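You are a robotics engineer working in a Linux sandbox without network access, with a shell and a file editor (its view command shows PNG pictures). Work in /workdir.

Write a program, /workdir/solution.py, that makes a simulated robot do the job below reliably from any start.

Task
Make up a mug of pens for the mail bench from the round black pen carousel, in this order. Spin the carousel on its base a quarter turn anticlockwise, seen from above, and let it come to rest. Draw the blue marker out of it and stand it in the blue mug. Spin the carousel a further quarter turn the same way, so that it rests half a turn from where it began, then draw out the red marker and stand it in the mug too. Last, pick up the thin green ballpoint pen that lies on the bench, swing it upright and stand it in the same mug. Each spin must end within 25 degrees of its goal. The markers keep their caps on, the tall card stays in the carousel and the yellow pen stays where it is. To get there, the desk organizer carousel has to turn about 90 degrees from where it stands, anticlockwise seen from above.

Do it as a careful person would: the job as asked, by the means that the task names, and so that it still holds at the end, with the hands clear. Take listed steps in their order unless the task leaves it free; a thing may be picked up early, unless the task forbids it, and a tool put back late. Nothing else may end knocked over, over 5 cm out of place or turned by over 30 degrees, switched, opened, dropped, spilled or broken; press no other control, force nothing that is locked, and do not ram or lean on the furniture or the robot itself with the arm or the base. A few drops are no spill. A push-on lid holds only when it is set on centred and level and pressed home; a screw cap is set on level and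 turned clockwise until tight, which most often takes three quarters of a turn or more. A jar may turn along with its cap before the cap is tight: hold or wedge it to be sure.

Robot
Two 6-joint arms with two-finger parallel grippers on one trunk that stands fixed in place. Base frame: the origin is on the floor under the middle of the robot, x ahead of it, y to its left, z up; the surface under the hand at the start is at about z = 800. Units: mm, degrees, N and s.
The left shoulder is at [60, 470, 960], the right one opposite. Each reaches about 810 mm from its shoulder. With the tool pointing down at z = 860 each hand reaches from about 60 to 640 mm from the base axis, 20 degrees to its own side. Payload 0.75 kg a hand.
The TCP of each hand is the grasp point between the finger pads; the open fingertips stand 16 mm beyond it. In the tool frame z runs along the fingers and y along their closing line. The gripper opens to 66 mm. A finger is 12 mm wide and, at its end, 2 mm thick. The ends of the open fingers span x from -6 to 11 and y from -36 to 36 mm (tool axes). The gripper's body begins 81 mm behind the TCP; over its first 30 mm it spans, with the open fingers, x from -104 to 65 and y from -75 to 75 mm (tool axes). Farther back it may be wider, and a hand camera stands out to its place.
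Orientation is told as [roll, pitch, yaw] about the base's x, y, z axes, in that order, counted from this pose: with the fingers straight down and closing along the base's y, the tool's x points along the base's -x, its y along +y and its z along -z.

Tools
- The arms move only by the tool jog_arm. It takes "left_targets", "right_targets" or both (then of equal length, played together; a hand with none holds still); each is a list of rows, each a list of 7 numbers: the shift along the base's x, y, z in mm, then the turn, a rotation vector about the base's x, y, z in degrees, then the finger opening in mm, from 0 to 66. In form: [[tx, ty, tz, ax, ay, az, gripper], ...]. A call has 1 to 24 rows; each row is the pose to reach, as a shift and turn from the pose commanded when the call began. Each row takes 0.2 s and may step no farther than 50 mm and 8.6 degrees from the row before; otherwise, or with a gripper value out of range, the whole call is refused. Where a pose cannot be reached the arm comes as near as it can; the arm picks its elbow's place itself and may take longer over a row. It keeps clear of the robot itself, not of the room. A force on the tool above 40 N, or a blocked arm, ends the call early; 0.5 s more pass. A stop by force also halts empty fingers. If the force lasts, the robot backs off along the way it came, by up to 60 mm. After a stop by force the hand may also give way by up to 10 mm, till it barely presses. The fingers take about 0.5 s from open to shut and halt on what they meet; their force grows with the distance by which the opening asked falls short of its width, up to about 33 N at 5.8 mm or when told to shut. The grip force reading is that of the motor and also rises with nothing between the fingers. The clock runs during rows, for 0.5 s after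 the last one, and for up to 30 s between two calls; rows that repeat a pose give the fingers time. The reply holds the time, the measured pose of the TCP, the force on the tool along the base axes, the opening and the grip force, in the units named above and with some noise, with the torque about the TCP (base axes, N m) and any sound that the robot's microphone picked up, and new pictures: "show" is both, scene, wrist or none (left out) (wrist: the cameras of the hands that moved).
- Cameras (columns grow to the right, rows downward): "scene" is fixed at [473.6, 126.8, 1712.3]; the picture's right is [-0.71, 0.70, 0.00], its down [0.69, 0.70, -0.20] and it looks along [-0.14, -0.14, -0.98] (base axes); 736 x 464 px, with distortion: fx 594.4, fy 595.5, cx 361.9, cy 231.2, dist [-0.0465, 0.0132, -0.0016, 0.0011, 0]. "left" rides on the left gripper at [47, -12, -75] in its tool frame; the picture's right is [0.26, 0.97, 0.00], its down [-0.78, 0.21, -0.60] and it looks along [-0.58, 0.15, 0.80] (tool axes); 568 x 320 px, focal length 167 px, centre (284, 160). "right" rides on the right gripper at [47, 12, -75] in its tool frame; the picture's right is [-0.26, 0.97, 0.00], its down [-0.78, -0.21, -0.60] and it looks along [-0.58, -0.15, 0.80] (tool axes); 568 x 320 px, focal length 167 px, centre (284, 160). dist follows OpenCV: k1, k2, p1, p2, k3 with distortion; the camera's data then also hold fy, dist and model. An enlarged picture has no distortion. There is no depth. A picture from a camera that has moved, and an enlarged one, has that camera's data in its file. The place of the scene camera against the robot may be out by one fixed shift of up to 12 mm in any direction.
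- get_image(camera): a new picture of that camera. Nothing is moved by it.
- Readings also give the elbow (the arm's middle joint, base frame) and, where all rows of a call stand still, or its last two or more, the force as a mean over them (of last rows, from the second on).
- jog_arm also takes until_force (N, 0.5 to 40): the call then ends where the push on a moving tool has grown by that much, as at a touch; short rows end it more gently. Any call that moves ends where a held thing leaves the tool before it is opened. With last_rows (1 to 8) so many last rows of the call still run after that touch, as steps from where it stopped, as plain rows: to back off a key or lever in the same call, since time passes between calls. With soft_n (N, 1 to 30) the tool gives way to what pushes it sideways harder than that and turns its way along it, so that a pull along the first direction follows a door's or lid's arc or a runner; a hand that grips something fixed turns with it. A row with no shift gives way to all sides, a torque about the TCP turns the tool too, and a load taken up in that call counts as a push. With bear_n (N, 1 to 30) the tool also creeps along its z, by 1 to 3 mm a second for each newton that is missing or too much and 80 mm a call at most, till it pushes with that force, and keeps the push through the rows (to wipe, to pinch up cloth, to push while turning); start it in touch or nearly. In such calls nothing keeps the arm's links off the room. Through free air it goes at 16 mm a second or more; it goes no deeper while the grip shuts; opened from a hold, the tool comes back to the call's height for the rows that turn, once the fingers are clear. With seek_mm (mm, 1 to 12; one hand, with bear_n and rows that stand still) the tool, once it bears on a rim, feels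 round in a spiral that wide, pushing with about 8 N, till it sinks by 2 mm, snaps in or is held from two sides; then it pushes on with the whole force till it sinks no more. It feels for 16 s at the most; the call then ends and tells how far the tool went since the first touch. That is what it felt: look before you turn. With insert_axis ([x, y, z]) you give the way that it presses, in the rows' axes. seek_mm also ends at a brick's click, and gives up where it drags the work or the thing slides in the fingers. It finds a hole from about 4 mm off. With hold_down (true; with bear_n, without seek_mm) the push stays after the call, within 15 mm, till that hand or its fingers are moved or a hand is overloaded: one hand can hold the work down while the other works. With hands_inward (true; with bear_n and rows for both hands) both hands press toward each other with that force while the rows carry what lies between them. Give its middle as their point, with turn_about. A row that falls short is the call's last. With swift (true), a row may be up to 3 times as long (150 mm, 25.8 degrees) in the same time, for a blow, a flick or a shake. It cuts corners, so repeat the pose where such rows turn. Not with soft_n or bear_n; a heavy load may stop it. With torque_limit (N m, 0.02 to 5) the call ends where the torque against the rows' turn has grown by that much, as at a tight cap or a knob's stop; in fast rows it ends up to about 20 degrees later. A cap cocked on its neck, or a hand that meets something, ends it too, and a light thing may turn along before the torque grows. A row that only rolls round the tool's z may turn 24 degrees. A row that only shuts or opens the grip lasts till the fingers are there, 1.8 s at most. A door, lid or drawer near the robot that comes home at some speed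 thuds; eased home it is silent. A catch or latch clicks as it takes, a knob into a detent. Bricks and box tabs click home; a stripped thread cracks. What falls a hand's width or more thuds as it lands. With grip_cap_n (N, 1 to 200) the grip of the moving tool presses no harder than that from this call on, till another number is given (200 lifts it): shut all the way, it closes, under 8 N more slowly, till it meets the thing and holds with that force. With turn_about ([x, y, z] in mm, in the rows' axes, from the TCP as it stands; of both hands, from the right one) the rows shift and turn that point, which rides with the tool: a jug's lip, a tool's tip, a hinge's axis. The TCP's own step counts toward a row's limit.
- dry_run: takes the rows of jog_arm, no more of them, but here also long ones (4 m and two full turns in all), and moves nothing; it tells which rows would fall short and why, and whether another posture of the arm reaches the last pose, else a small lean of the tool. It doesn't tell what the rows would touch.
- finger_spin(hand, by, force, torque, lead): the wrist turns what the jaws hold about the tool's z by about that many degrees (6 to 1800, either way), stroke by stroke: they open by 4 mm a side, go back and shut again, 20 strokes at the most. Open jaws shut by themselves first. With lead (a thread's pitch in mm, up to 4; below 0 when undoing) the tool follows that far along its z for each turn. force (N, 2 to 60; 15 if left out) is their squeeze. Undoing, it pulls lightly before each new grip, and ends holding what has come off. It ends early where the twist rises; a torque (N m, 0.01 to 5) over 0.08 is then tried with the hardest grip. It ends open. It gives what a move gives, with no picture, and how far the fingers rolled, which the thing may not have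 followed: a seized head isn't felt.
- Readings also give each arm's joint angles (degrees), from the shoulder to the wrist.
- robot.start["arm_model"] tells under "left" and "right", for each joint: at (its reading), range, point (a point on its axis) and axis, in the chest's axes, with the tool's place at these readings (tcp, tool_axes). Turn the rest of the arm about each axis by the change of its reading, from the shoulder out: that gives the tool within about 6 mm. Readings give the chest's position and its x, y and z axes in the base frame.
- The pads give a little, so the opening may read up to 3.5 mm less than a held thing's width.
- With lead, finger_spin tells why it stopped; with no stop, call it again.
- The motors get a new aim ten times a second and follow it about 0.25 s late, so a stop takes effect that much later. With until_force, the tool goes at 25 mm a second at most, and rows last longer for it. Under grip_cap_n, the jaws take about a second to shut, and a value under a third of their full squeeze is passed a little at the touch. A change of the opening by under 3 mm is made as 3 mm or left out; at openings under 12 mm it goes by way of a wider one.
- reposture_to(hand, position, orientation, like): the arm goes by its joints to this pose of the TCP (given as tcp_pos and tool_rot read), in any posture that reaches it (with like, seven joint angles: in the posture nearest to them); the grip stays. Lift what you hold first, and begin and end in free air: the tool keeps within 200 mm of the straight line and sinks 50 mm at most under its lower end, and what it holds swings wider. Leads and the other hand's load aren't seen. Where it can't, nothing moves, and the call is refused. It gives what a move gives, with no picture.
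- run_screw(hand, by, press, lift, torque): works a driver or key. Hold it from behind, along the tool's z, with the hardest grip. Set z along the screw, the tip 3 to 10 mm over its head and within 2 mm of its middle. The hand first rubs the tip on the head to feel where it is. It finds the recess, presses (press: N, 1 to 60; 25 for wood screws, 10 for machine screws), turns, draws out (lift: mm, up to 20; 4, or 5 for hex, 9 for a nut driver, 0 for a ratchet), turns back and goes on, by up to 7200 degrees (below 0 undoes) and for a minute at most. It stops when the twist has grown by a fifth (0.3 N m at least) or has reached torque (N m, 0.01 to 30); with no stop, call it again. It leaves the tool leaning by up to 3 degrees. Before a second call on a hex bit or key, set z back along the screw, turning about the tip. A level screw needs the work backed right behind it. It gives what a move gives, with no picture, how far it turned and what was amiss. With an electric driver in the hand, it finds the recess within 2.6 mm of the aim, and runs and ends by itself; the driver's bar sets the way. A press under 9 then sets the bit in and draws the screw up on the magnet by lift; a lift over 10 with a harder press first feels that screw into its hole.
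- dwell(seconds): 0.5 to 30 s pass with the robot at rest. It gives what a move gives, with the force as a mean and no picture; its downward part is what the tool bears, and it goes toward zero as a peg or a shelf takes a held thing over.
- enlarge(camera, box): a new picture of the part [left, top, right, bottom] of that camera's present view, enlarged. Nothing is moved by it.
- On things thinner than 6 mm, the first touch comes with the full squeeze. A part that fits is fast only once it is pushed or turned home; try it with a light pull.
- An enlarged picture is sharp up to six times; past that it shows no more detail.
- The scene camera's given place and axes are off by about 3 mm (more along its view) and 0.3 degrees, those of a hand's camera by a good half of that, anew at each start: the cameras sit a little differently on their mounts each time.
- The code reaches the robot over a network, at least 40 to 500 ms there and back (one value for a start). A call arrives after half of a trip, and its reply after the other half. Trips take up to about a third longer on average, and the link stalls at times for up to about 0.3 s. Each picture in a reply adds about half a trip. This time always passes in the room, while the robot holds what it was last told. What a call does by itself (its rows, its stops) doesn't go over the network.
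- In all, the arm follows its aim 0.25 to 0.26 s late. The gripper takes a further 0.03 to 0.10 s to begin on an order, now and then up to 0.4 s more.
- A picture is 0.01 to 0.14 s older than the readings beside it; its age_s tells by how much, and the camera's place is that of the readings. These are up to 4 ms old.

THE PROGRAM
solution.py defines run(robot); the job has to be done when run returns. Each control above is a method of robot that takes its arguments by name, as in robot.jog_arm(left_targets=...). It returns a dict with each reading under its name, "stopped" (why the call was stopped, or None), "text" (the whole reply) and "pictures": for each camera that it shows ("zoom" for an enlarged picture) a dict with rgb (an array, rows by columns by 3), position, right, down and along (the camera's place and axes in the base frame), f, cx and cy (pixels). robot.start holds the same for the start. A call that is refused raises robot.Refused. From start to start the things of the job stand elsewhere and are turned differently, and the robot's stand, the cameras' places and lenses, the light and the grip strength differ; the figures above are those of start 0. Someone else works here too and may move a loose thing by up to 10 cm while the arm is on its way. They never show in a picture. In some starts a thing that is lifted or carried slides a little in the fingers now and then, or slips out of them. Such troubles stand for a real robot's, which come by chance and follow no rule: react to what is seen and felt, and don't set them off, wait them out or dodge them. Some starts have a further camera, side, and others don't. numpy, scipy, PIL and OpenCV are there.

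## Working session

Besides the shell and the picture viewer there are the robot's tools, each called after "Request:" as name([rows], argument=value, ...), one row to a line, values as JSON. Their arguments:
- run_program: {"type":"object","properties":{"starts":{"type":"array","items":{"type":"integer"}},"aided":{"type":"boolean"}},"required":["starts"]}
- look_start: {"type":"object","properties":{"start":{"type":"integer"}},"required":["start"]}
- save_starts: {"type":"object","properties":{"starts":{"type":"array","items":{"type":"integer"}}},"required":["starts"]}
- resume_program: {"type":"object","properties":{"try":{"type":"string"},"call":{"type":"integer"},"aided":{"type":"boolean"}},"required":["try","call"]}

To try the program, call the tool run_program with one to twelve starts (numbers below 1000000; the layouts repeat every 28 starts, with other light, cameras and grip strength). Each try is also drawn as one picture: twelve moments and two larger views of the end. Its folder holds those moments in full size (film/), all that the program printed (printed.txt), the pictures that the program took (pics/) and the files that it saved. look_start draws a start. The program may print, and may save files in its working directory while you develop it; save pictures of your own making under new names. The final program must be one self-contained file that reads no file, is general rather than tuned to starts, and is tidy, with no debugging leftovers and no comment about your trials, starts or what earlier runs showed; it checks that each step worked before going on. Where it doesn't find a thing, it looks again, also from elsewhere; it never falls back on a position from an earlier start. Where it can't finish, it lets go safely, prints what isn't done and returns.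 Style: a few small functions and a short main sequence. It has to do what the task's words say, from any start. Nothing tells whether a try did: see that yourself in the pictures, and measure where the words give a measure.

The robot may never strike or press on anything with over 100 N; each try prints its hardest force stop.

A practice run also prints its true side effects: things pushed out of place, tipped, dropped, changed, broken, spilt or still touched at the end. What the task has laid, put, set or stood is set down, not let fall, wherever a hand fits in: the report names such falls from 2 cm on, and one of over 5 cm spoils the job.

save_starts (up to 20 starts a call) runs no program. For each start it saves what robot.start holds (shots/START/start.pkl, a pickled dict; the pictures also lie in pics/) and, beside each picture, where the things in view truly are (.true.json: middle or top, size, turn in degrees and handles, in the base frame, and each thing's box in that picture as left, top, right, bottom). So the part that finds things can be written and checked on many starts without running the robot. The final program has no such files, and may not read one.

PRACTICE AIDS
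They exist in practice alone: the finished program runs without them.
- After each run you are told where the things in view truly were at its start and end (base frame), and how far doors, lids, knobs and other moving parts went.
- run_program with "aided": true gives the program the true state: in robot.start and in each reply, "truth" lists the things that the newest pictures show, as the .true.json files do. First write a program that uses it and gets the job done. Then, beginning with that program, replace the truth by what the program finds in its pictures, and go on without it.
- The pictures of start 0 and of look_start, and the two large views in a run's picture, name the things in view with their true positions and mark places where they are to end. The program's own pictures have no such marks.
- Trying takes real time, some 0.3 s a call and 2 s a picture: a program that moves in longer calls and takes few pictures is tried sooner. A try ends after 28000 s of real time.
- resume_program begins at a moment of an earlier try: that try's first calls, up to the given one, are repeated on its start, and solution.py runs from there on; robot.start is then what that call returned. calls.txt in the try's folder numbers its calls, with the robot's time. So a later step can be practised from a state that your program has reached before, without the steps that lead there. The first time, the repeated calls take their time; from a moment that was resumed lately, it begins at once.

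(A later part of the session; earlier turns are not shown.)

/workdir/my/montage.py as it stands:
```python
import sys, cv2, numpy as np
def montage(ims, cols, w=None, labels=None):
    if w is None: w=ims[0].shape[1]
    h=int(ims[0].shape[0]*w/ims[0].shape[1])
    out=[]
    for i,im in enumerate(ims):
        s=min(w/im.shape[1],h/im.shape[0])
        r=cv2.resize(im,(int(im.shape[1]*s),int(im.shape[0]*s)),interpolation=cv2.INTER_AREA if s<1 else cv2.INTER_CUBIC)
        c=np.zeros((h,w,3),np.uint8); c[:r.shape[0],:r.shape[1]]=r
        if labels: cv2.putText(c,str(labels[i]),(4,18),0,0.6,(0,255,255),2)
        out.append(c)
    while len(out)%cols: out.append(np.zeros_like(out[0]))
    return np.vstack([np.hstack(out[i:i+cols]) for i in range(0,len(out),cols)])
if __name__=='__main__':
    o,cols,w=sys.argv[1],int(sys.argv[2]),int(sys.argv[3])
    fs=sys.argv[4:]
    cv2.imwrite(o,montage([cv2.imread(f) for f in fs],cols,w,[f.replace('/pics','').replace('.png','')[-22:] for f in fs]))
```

View /workdir/my/a.png

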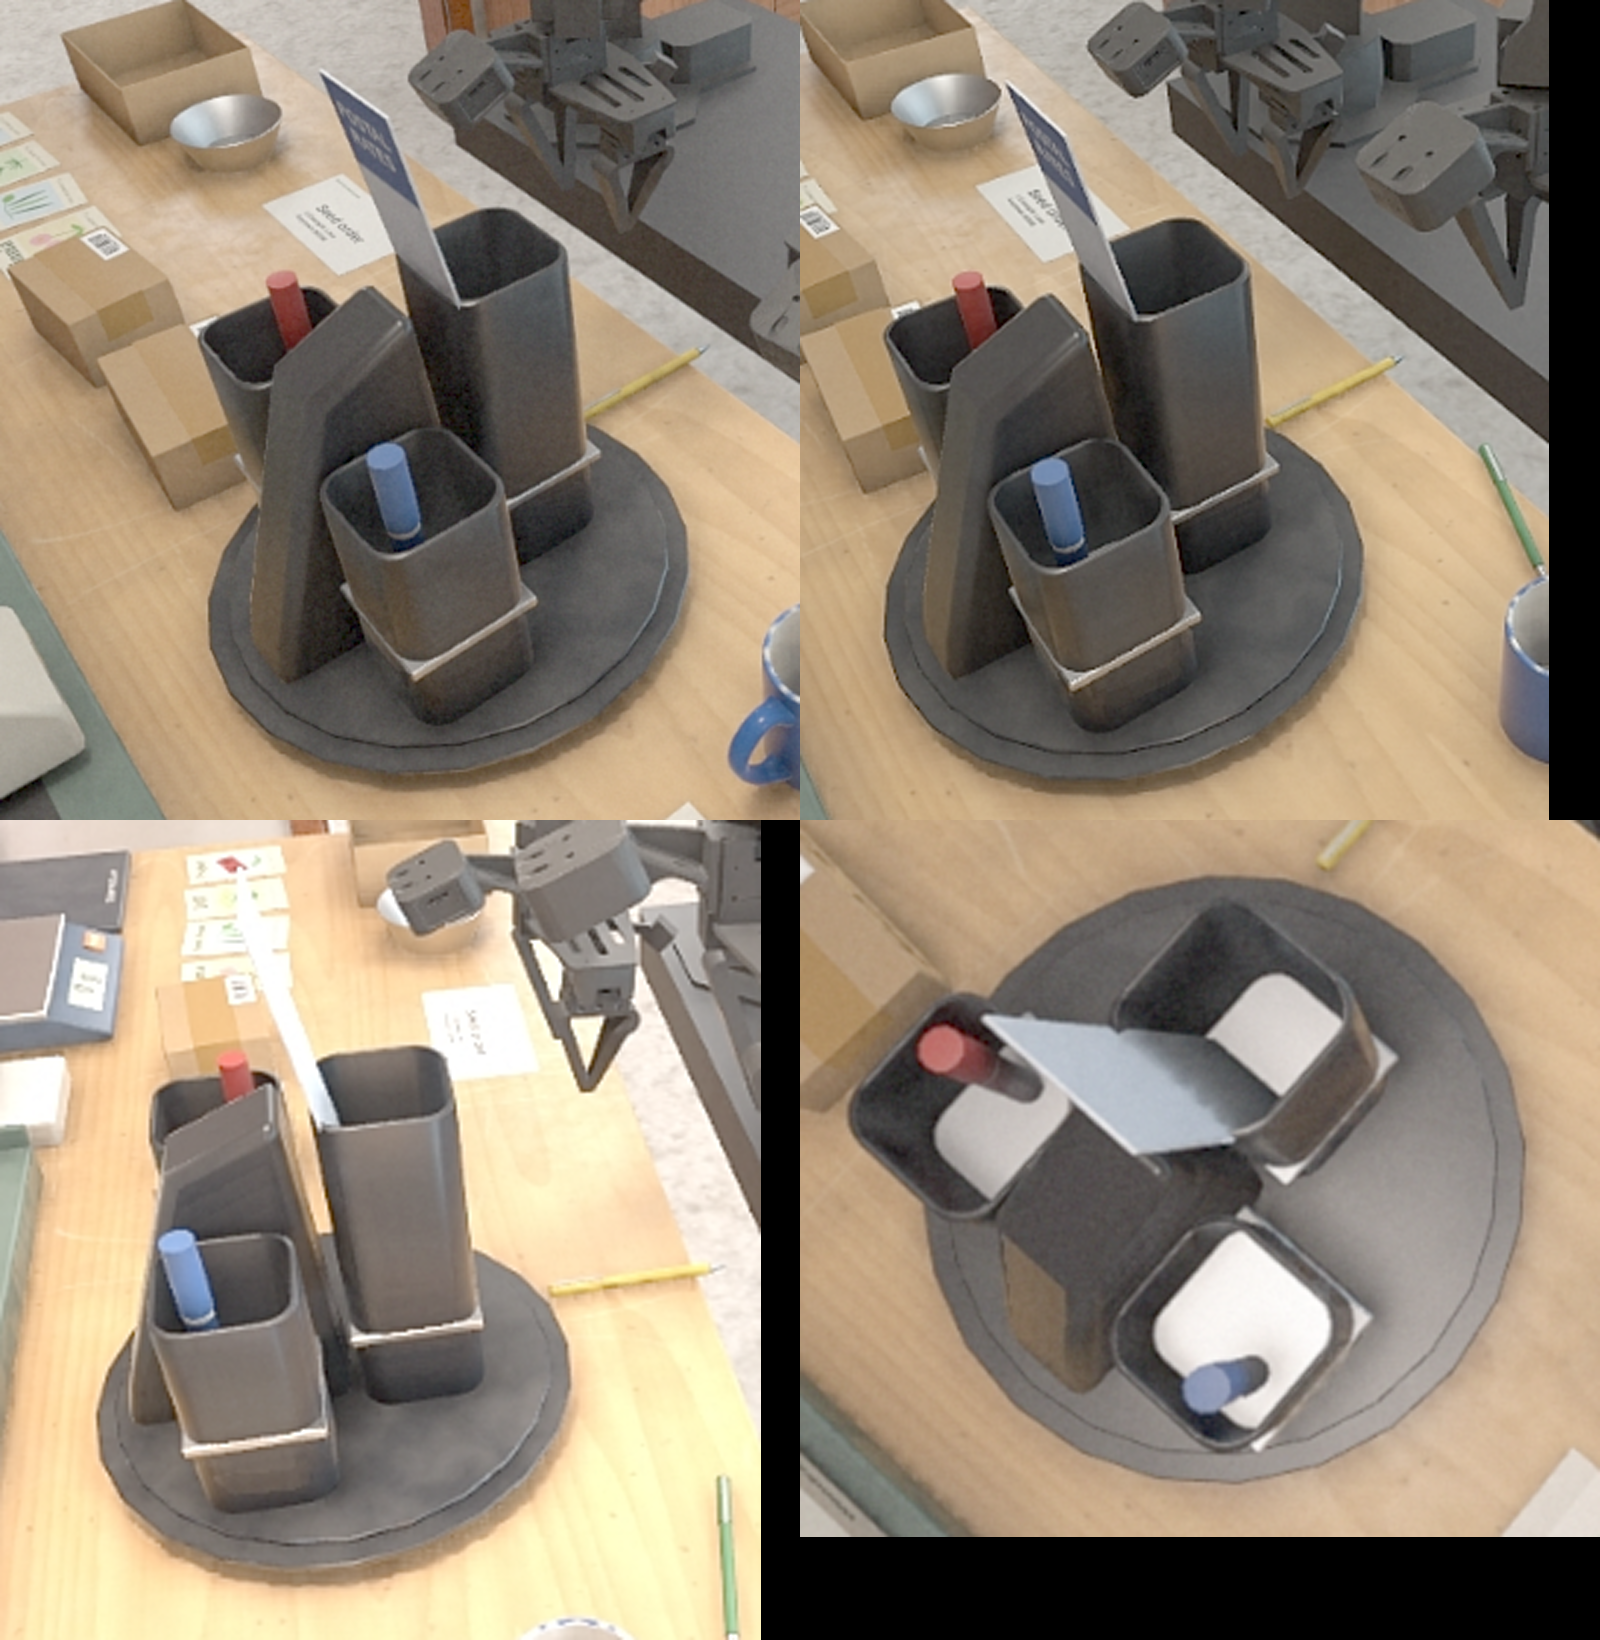

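```bash
cd /workdir; cat > my/lib.py <<'E'
import json,glob,pickle,numpy as np,cv2
from scipy.spatial.transform import Rotation as Rot
from scipy.optimize import least_squares
def load(s): return pickle.load(open(f'/workdir/shots/{s}/start.pkl','rb'))
def truth(s,cam): return json.load(open(f'/workdir/shots/{s}/pics/000_{cam}.true.json'))['things']
def project(c,P):
    P=np.asarray(P,float)
    R=np.array([c['right'],c['down'],c['along']],float)
    q=(P-np.asarray(c['position']))@R.T
    x=q[...,0]/q[...,2]; y=q[...,1]/q[...,2]
    if c.get('dist') is not None:
        k1,k2,p1,p2,k3=c['dist']; r2=x*x+y*y; g=1+k1*r2+k2*r2*r2+k3*r2**3
        x,y=x*g+2*p1*x*y+p2*(r2+2*x*x), y*g+p1*(r2+2*y*y)+2*p2*x*y
    return np.stack([c['f']*x+c['cx'],c.get('fy',c['f'])*y+c['cy']],-1)
def corners(t):
    s=np.array(t['size'])/2; R=Rot.from_euler('z',t['yaw'],degrees=True).as_matrix()
    return np.array([[a,b,c] for a in(-1,1) for b in (-1,1) for c in (-1,1)])*s@R.T+np.array(t['centre'])
def perturbed(c,x):
    R=np.array([c['right'],c['down'],c['along']],float)@Rot.from_rotvec(np.radians(x[3:6])).as_matrix().T
    d=dict(c); d.update(position=np.array(c['position'])+x[:3],right=R[0],down=R[1],along=R[2]); return d
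def box(c,t):
    p=project(c,corners(t)); return np.r_[p.min(0),p.max(0)]
def fit_true(c,things,shape=None):
    h,w=shape or c['rgb'].shape[:2]
    ts=[t for t in things if 'box' in t and 'size' in t and t.get('tilt',0)==0 and 'centre' in t and t['name'] not in('mug','desk organizer') and 'moves' not in t]
    ts=[t for t in ts if ((corners(t)-c['position'])@np.array(c['along'])).min()>30]
    def res(x):
        cc=perturbed(c,x); r=[]
        for t in ts:
            b=np.array(t['box'],float); m=np.array([b[0]>0,b[1]>0,b[2]<w-1,b[3]<h-1])
            r+=list((box(cc,t)-b)[m])
        return np.r_[r,x[:3]*0.02]
    s=least_squares(res,np.zeros(6),loss='soft_l1',f_scale=0.7)
    return s.x,np.median(np.abs(s.fun)),len(ts)
E
python3 - <<'E'
import sys; sys.path.insert(0,'my')
from lib import *
np.set_printoptions(precision=1,suppress=True,linewidth=150)
d=load(0)
for t in truth(0,'scene'):
    if 'size' in t and 'box' in t: print(t['name'],t['box'],box(d['pictures']['scene'],t))
for cam in('scene','side','left','right'):
  for s in range(14):
    d=load(s)
    if cam in d['pictures']:
        x,r,n=fit_true(d['pictures'][cam],truth(s,cam)); print(cam,s,x,round(r,2),n)
E
```

```text
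marker pen [256, 368, 271, 385] [240.6 365.4 281.2 390.3]
marker pen [173, 250, 197, 270] [158.8 243.8 213.7 280.1]
ballpoint pen [394, 235, 448, 285] [393.4 235.2 465.1 303.7]
rate chart [172, 239, 283, 295] [196.5 219.2 292.7 303.5]
ballpoint pen [304, 132, 369, 194] [303.7 132.1 371.3 197.8]
marker cap [152, 241, 180, 263] [150.8 239.  185.7 267.4]
mug [395, 326, 477, 380] [381.3 310.4 486.7 404.2]
desk organizer [151, 192, 371, 415] [108.  152.3 417.2 464.2]
marker cap [237, 371, 261, 389] [235.1 367.4 265.9 393. ]
parcel [50, 151, 169, 268] [ 50.8 152.1 171.5 269.7]
envelope [90, -7, 195, 83] [ 92.9 -11.9 196.6  86.2]
clipped report [324, 412, 435, 469] [311.4 412.6 477.7 587.4]
scene 0 [ -3.5 -25.7  27.7   2.3  -0.    0.4] 2.69 9
scene 1 [ 7.9 -9.3 16.3  1.4  0.6  0.1] 3.89 9
scene 2 [ -9.8   5.3 -10.3  -0.2  -0.3  -0. ] 0.85 6
scene 3 [ 5.5 -3.1 18.9  0.2 -1.  -0.6] 1.6 8
scene 4 [ 2.6 -7.1  9.2  1.   0.1 -0. ] 3.08 8
scene 5 [-10.7   1.6   6.6  -0.5  -1.   -0.2] 0.83 8
scene 6 [ 2.6 -1.3  2.5  0.2 -0.1 -0.6] 2.58 8
scene 7 [  1.4 -18.8  13.1   1.2  -0.    0.2] 0.94 8
scene 8 [-7.4  5.5 -2.2 -0.5 -0.6  0.1] 1.38 8
scene 9 [34.6 -8.4  2.7  0.9  1.4 -0.1] 1.2 9
scene 10 [-2.1 -3.  11.9 -0.2 -0.7  0. ] 1.44 7
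scene 11 [ 10.9 -17.3  29.    1.    0.   -0.1] 1.61 10
scene 12 [  1.3 -12.   12.6   1.   -0.2  -0.6] 1.99 11
scene 13 [  2.9 -24.5  30.3   2.2   0.4   0. ] 3.57 8
side 1 [15.3 -6.  -1.3  0.2  0.8 -0.1] 0.47 9
side 3 [ -0.1   1.3 -15.7  -0.3   0.2   0.1] 0.31 7
side 4 [  1.4 -10.9   1.7   0.6   0.1   0.3] 0.6 7
side 5 [ 15.2 -21.7   5.2   1.1   1.    0.3] 1.12 8
side 6 [-8.8 22.1 -7.1 -0.4 -0.3 -0.2] 0.32 6
side 7 [-0.6  5.5  2.6  0.2  0.1  0.1] 0.52 7
side 8 [ 10.1 -16.3   7.7   0.9   0.7   0.2] 1.54 8
side 9 [ 5.1  4.4 12.4  0.6  0.3  0.1] 1.27 8
side 10 [ 16.5 -34.3  14.3   1.5   0.9   0.1] 1.74 8
side 11 [38.6  5.4 -0.1 -0.2  2.3 -0.2] 1.91 8
side 12 [17.7 56.2 10.8 -3.   1.2 -1.2] 1.12 6
left 0 [ 83.  -39.1  44.9   4.7  11.3   1.5] 1.45 5
left 1 [ 73.  -19.5  58.8   5.9  12.4  -1.3] 1.46 4
left 2 [ 52.4 -27.8  58.8   2.4  10.2   0.6] 2.84 5
left 3 [124.8 -37.5  44.3   8.4  17.   -0.7] 1.46 5
left 4 [ 51.7 -21.7  33.6   3.    7.4   2.2] 0.84 4
left 5 [ 65.5 -39.2  49.2   8.7   6.6   2.2] 0.88 4
left 6 [19.9  0.2 12.7  1.3  5.1 -0.3] 0.87 5
left 7 [20.6 29.   7.8  0.7  0.7 -7.9] 1.89 5
left 8 [ 67.1 -17.4  40.7   4.9   9.3  -0.3] 1.85 5
left 9 [ 81.8 -45.7  46.1  11.3  12.2   2.6] 3.79 5
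left 10 [ 96.4 -30.3  62.2   6.4  14.5   1.7] 1.33 4
left 11 [ 22.7 -21.1  32.1   4.9   7.6   0. ] 1.03 5
left 12 [ 13.2 -21.6  24.3   2.6   4.8   4.9] 0.51 4
left 13 [ 55.2 -28.9  51.3   3.1  11.1  -1.9] 1.4 4
right 0 [-4.  -6.4  7.9  3.2  1.1  0.6] 1.25 6
right 1 [ 0.7 -9.4  7.6  2.5  2.2  1.1] 1.44 6
right 2 [-1.2 -2.7  8.4  1.8  0.1  5.1] 0.58 5
right 3 [-0.3 -5.7  6.2  0.5 -0.3  6.3] 0.97 6
right 4 [-10.6  -3.   -1.   -4.   -3.9   4.4] 0.56 4
right 5 [-6.5  2.8  1.6  3.2 -0.9 -2.1] 0.91 5
right 6 [-21.5  -0.9  -2.8  -2.9  -6.4   1.1] 0.79 4
right 7 [-16.8  -1.8  -5.   -0.3  -5.1   5.6] 0.44 4
right 8 [ -3.  -10.2   2.6  -0.6  -2.7   1. ] 1.03 5
right 9 [ -3.7 -42.1  39.9   3.4   4.1   6.9] 2.61 5
right 10 [ 5.5 -7.2  9.  -2.6  0.2  1.3] 1.43 6
right 11 [-74.3 -22.5 -28.3  -3.8 -10.6   4.2] 0.57 3
right 12 [-4.5 -2.3  5.2 -3.1  0.3 -0.5] 0.35 5
right 13 [-10.1 -16.3  -6.   -1.7  -3.9   3.3] 1.17 5
```

```bash
cd /workdir; cat >> my/lib.py <<'E'
def cyl(c,r,z0,z1,n=24):
    a=np.linspace(0,2*np.pi,n,endpoint=False)
    ring=np.c_[c[0]+r*np.cos(a),c[1]+r*np.sin(a)]
    return np.r_[np.c_[ring,np.full(n,z0)],np.c_[ring,np.full(n,z1)]]
def tbox(c,t):
    if t['name']=='marker cap': P=cyl(t['centre'],9.5,*t['foot_top_z'])
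    elif t['name']=='desk organizer': P=cyl(t['centre'],165,*t['foot_top_z'])
    else: P=corners(t)
    p=project(c,P); return np.r_[p.min(0),p.max(0)]
def fit_true2(c,things,names=('marker cap','desk organizer','parcel','envelope','seed packet','clipped report','ballpoint pen'),wp=0.05,wr=0.0,shape=None):
    h,w=shape or c['rgb'].shape[:2]
    ts=[t for t in things if 'box' in t and t['name'] in names]
    ts=[t for t in ts if ((corners(t)-c['position'])@np.array(c['along'])).min()>30]
    def res(x):
        cc=perturbed(c,x); r=[]
        for t in ts:
            b=np.array(t['box'],float); m=np.array([b[0]>0,b[1]>0,b[2]<w-1,b[3]<h-1])
            r+=list((tbox(cc,t)-b)[m])
        return np.r_[r,x[:3]*wp,x[3:]*wr]
    s=least_squares(res,np.zeros(6),loss='soft_l1',f_scale=1)
    s=least_squares(res,s.x,loss='cauchy',f_scale=0.7)
    return s.x,np.median(np.abs(s.fun)),len(ts)
E
python3 - <<'E'
import sys; sys.path.insert(0,'my')
from lib import *
np.set_printoptions(precision=1,suppress=True,linewidth=150)
for cam in('scene','side'):
  X=[]
  for s in range(40):
    d=load(s)
    if cam in d['pictures']:
        c=d['pictures'][cam]
        x,r,n=fit_true2(c,truth(s,cam),wp=0.04,wr=1.5)
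        # apparent error at the work place
        cc=perturbed(c,x); P=np.array([450,100,850.]); uv=project(cc,P)
        f=least_squares(lambda q:project(c,[q[0],q[1],850])-uv,P[:2]).x-P[:2]
        X.append(np.r_[x,f])
        if s<12: print(cam,s,x,round(r,2),n,f)
  print(np.mean(X,0),np.std(X,0))
E
```

```text
scene 0 [-1.8 -1.7 -6.2  0.2 -0.1  0. ] 0.37 8 [-0.4 -1.5]
scene 1 [ 0.5  2.2 -4.3  0.1  0.2  0. ] 0.23 8 [-0.2 -3.8]
scene 2 [ -3.1   2.1 -10.   -0.    0.    0. ] 0.36 6 [12.2 -0.3]
scene 3 [ 8.4 -1.   2.6  0.2 -0.  -0.2] 0.39 7 [-7.  -2.9]
scene 4 [-0.4 -0.8 -6.   0.2  0.3  0.2] 0.5 7 [ 1.3 -1.7]
scene 5 [-2.5 -0.6 -5.8 -0.1  0.2  0.1] 0.24 7 [1.8 3.7]
scene 6 [-0.   4.1 -7.5 -0.2  0.2 -0.2] 0.39 7 [ 0.5 -4.8]
scene 7 [-1.1 -1.7  3.   0.4 -0.1  0.1] 0.33 7 [-2.4 -6.3]
scene 8 [-0.7  0.6 -8.7 -0.1  0.2 -0.1] 0.35 7 [-0.8  1.2]
scene 9 [-1.9  5.2 -7.3  0.2 -0.3  0.1] 0.41 8 [ -3.  -10.8]
scene 10 [-0.5 -3.6 -8.3 -0.2  0.1 -0.3] 0.34 6 [-3.4  5.5]
scene 11 [ 9.1 -1.9  0.1  0.   0.4  0.1] 0.37 7 [-1.7  2.8]
[ 0.1  0.7 -4.4  0.   0.1 -0.  -0.3 -1.7] [3.2 3.1 3.7 0.2 0.2 0.2 3.8 3.9]
side 1 [ 1.6  1.7 -3.7 -0.2  0.2 -0.1] 0.25 8 [2.1 1.8]
side 3 [ -2.5  -3.1 -11.5  -0.1   0.    0.1] 0.3 8 [ 2. -5.]
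side 4 [-5.1 -1.1 -1.7  0.2 -0.3  0.1] 0.3 7 [-1.4 -4.1]
side 5 [-0.5 -2.6 -3.8  0.2  0.1  0. ] 0.24 7 [ 1.9 -3.7]
side 6 [-5.8 20.9  0.9 -0.2 -0.2 -0.2] 0.33 7 [ 4.7 -7.5]
side 7 [-2.4  6.9  0.   0.  -0.2  0.1] 0.16 7 [ 0.1 -7.5]
side 8 [-2.7  0.5 -2.   0.1  0.   0. ] 0.4 7 [ 2.6 -2.3]
side 9 [ 0.7  3.5 -0.7  0.1  0.2  0.2] 0.52 8 [ 0.3 -4.5]
side 10 [ 1.5 -9.  -8.8  0.1  0.  -0. ] 0.21 7 [-1.3  5.2]
side 11 [-2.4 -0.3 -8.5  0.1 -0.   0. ] 0.2 7 [ 2.9 -0.8]
[ 0.2  2.2 -3.5  0.  -0.  -0.  -0.6 -4.7] [2.8 5.1 3.9 0.2 0.2 0.1 2.6 5.3]
```

```bash
cd /workdir; cat > my/tri.py <<'E'
import sys; sys.path.insert(0,'my')
from lib import *
from montage import montage
def truecam(s,cam):
    c=load(s)['pictures'][cam]
    x,r,n=fit_true2(c,truth(s,cam),wp=0.04,wr=1.5)
    return perturbed(c,x)
def pivot(s):
    for f in glob.glob(f'/workdir/shots/{s}/pics/*.true.json'):
        for t in json.load(open(f))['things']:
            if 'pivot' in t and 'carousel' in t['name']: return np.array(t['pivot'][:2]+[0])
def sq(cx,cy,h,z,r=12,hy=None):
    hy=hy or h
    P=[]
    for k,(sx,sy) in enumerate([(1,1),(-1,1),(-1,-1),(1,-1)]):
        for a in np.linspace(0,np.pi/2,5)+k*np.pi/2:
            P.append([cx+sx*(h-r)+r*np.cos(a),cy+sy*(hy-r)+r*np.sin(a),z])
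    return np.array(P)
def circ(r,z): 
    a=np.linspace(0,2*np.pi,48); return np.c_[r*np.cos(a),r*np.sin(a),np.full(48,z)]
def draw(s,cam,loops,S=640):
    c=truecam(s,cam); P0=pivot(s)
    uv=project(c,P0+np.r_[circ(165,800),circ(140,1030)]); lo=uv.min(0); hi=uv.max(0); m=(lo+hi)/2; h=(hi-lo).max()/2
    k=S/(2*h); M=np.array([[k,0,-k*(m[0]-h)],[0,k,-k*(m[1]-h)]])
    im=cv2.warpAffine(c['rgb'][...,::-1],M,(S,S),flags=cv2.INTER_CUBIC)
    im=(255*(im/255.)**0.55).astype(np.uint8)
    for L in loops:
        p=(project(c,P0+np.array(L))-0.5)@M[:,:2].T+M[:,2]
        cv2.polylines(im,[np.round(p*8).astype(np.int32)],True,(0,255,0),1,cv2.LINE_AA,3)
    return im
if __name__=='__main__':
    fin=[[10,0,826],[10,0,1030],[25,0,1030],[95,0,985],[135,0,826]]
    loops=[circ(165,820),circ(150,826),sq(-57,0,42,1030),sq(45,75,42,976),sq(45,-75,42,976),np.array(fin)+[0,25,0],np.array(fin)+[0,-25,0]]
    cv2.imwrite('my/a.png',montage([draw(s,c,loops) for s,c in[(23,'scene'),(7,'side'),(13,'scene'),(3,'scene'),(2,'scene'),(17,'scene')]],3))
E
python3 my/tri.py
```

```text
(no output)
```

View /workdir/my/a.png

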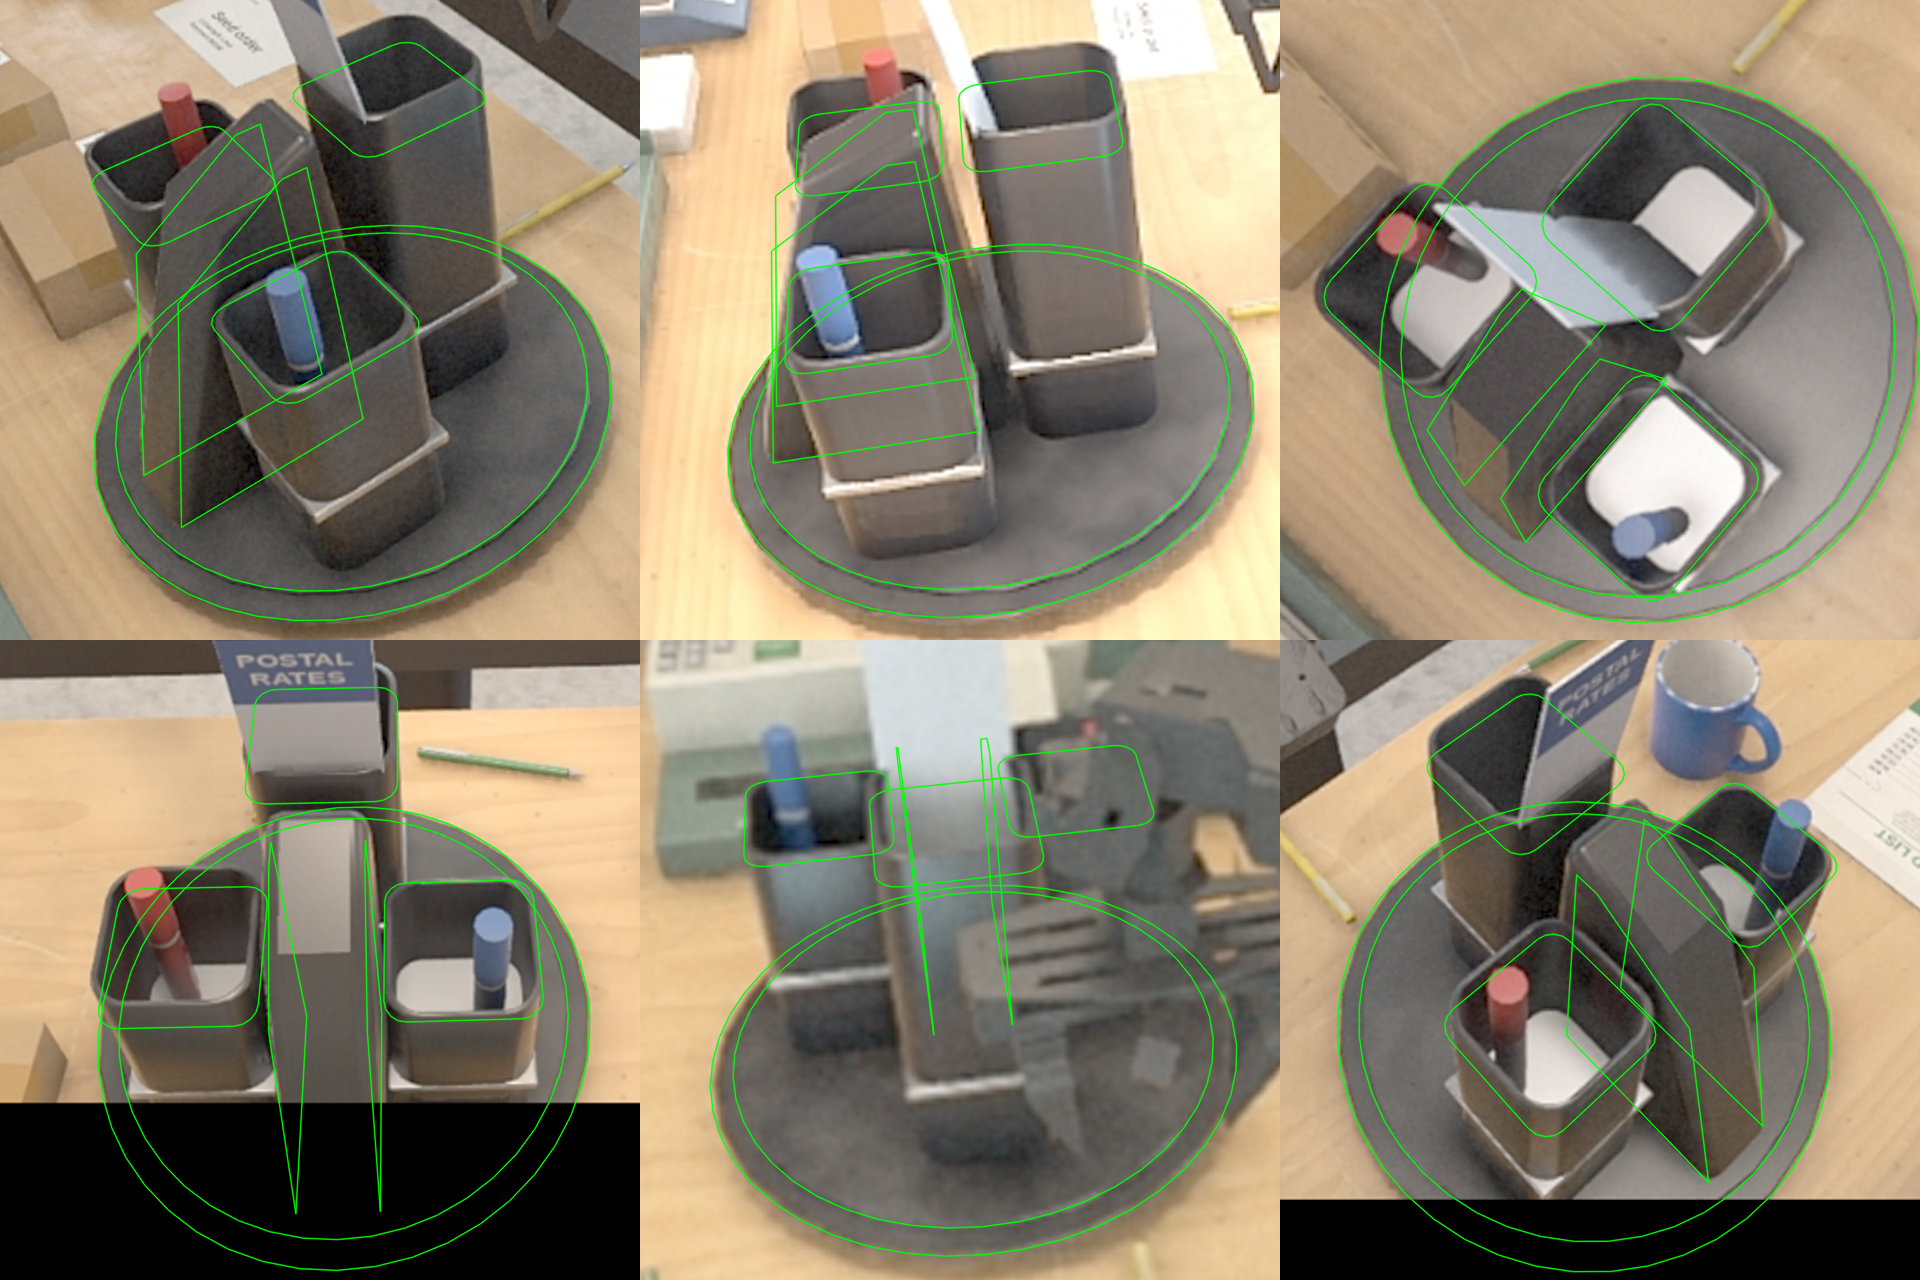

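```bash
cd /workdir; python3 - <<'E'
import sys; sys.path.insert(0,'my')
from tri import *
fin=[[0,0,826],[20,0,1046],[75,0,1010],[135,0,826]]
loops=[sq(-60,0,40,1056),sq(45,75,40,976),sq(45,-75,40,996),np.array(fin)+[0,27,0],np.array(fin)+[0,-27,0],sq(-60,0,42,880,1),sq(45,75,42,880,1),sq(45,-75,42,880,1)]
cv2.imwrite('my/a.png',montage([draw(s,c,loops,520) for s,c in[(23,'scene'),(7,'side'),(13,'scene'),(3,'scene'),(9,'side'),(17,'scene')]],3))
E
```

```text
(no output)
```

View /workdir/my/a.png

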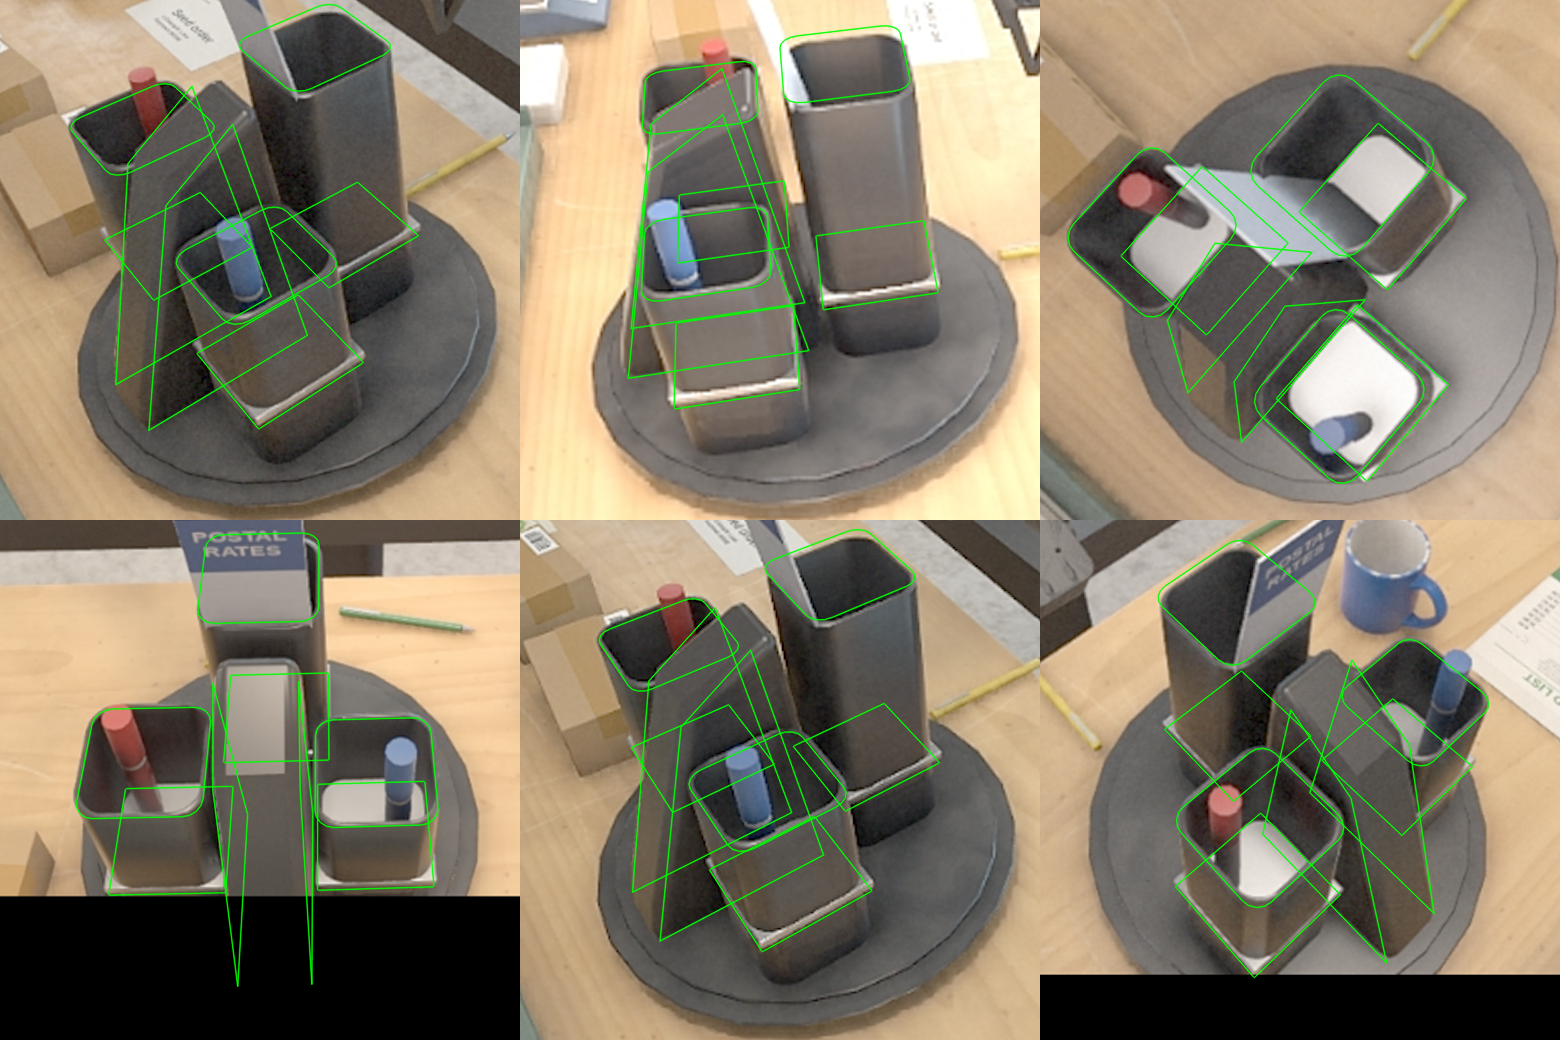

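```bash
cd /workdir; cat > my/base.py <<'E'
import numpy as np, pickle, cv2
from scipy.spatial.transform import Rotation as Rot
DOWN = np.diag([-1.0, 1.0, -1.0])
def tool_axes(azimuth, tilt, roll=0.0):
    return Rot.from_euler("ZY", [azimuth, -tilt], degrees=True).as_matrix() @ DOWN @ Rot.from_euler("z", roll, degrees=True).as_matrix()
class Rig:
    def __init__(s, robot):
        s.robot=robot; s.last=robot.start; s.gap={'left':66,'right':66}; s.log=[]
    def pose(s,h):
        return np.array(s.last[h+'_tcp_pos']), Rot.from_euler('xyz',s.last[h+'_tool_rot'],degrees=True).as_matrix()@DOWN
    def go(s,h,p,R=None,gap=None,step=40,turn=7,hold=1,**kw):
        p0,R0=s.pose(h)
        if gap is not None: s.gap[h]=gap
        d=np.array(p)-p0; w=Rot.from_matrix((R if R is not None else R0)@R0.T).as_rotvec(degrees=True)
        n=int(max(1,np.ceil(np.linalg.norm(d)/step),np.ceil(np.linalg.norm(w)/turn)))
        rows=np.array([np.r_[d*k/n,w*k/n] for k in list(range(1,n+1))+[n]*hold])
        s.rows(h,rows,**kw)
    def rows(s,h,rows,**kw):
        base=np.zeros(6)
        for i in range(0,len(rows),24):
            part=[list(r[:3]-base[:3])+list((Rot.from_rotvec(r[3:],degrees=True)*Rot.from_rotvec(base[3:],degrees=True).inv()).as_rotvec(degrees=True))+[s.gap[h]] for r in rows[i:i+24]]
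            s.last=s.robot.jog_arm(**{h+'_targets':[[float(v) for v in r] for r in part]},show='none',**kw)
            base=rows[i:i+24][-1]
            if s.last['stopped']: print('STOP',s.last['stopped']); break
    def snap(s,cam,tag=''):
        r=s.robot.get_image(camera=cam)
        s.log.append(dict(tag=tag,cam=cam,reply=r,state={k:v for k,v in s.last.items() if k!='pictures'})); return r
    def save(s): pickle.dump(s.log,open('log.pkl','wb'))
E
cat > my/p1.py <<'E'
def run(robot):
    g=Rig(robot)
    print([k for k in robot.start]); 
    g.snap('left','start'); g.snap('right','start')
    p,R=g.pose('right'); g.go('right',[250,-330,1050])
    for i,(p,az,t) in enumerate([([280,250,1100],0,0),([350,300,1050],0,0),([350,300,1050],-30,0),([350,300,1050],30,0),([350,300,1050],-30,30),([350,300,1050],-30,60),([420,280,1100],-30,60),([420,280,1000],-30,60),([380,180,1020],-45,65),([380,180,1180],-45,65),([350,300,1050],-30,30),([350,300,1050],0,0),([300,200,950],0,0)]):
        R=tool_axes(az,t)
        for k in range(2):
            g.go('left',p,R)
            q,Rq=g.pose('left'); print(i,k,np.round(q-p,1),np.round(Rot.from_matrix(Rq@R.T).as_rotvec(degrees=True),1),g.last['left_force'],g.last['left_joint angles'])
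        r=g.snap('left',f'p{i}')
    print(r.keys()); print(r['text'])
    g.snap('scene')
    g.save()
E
cat my/base.py my/p1.py > solution.py
```

```text
(no output)
```

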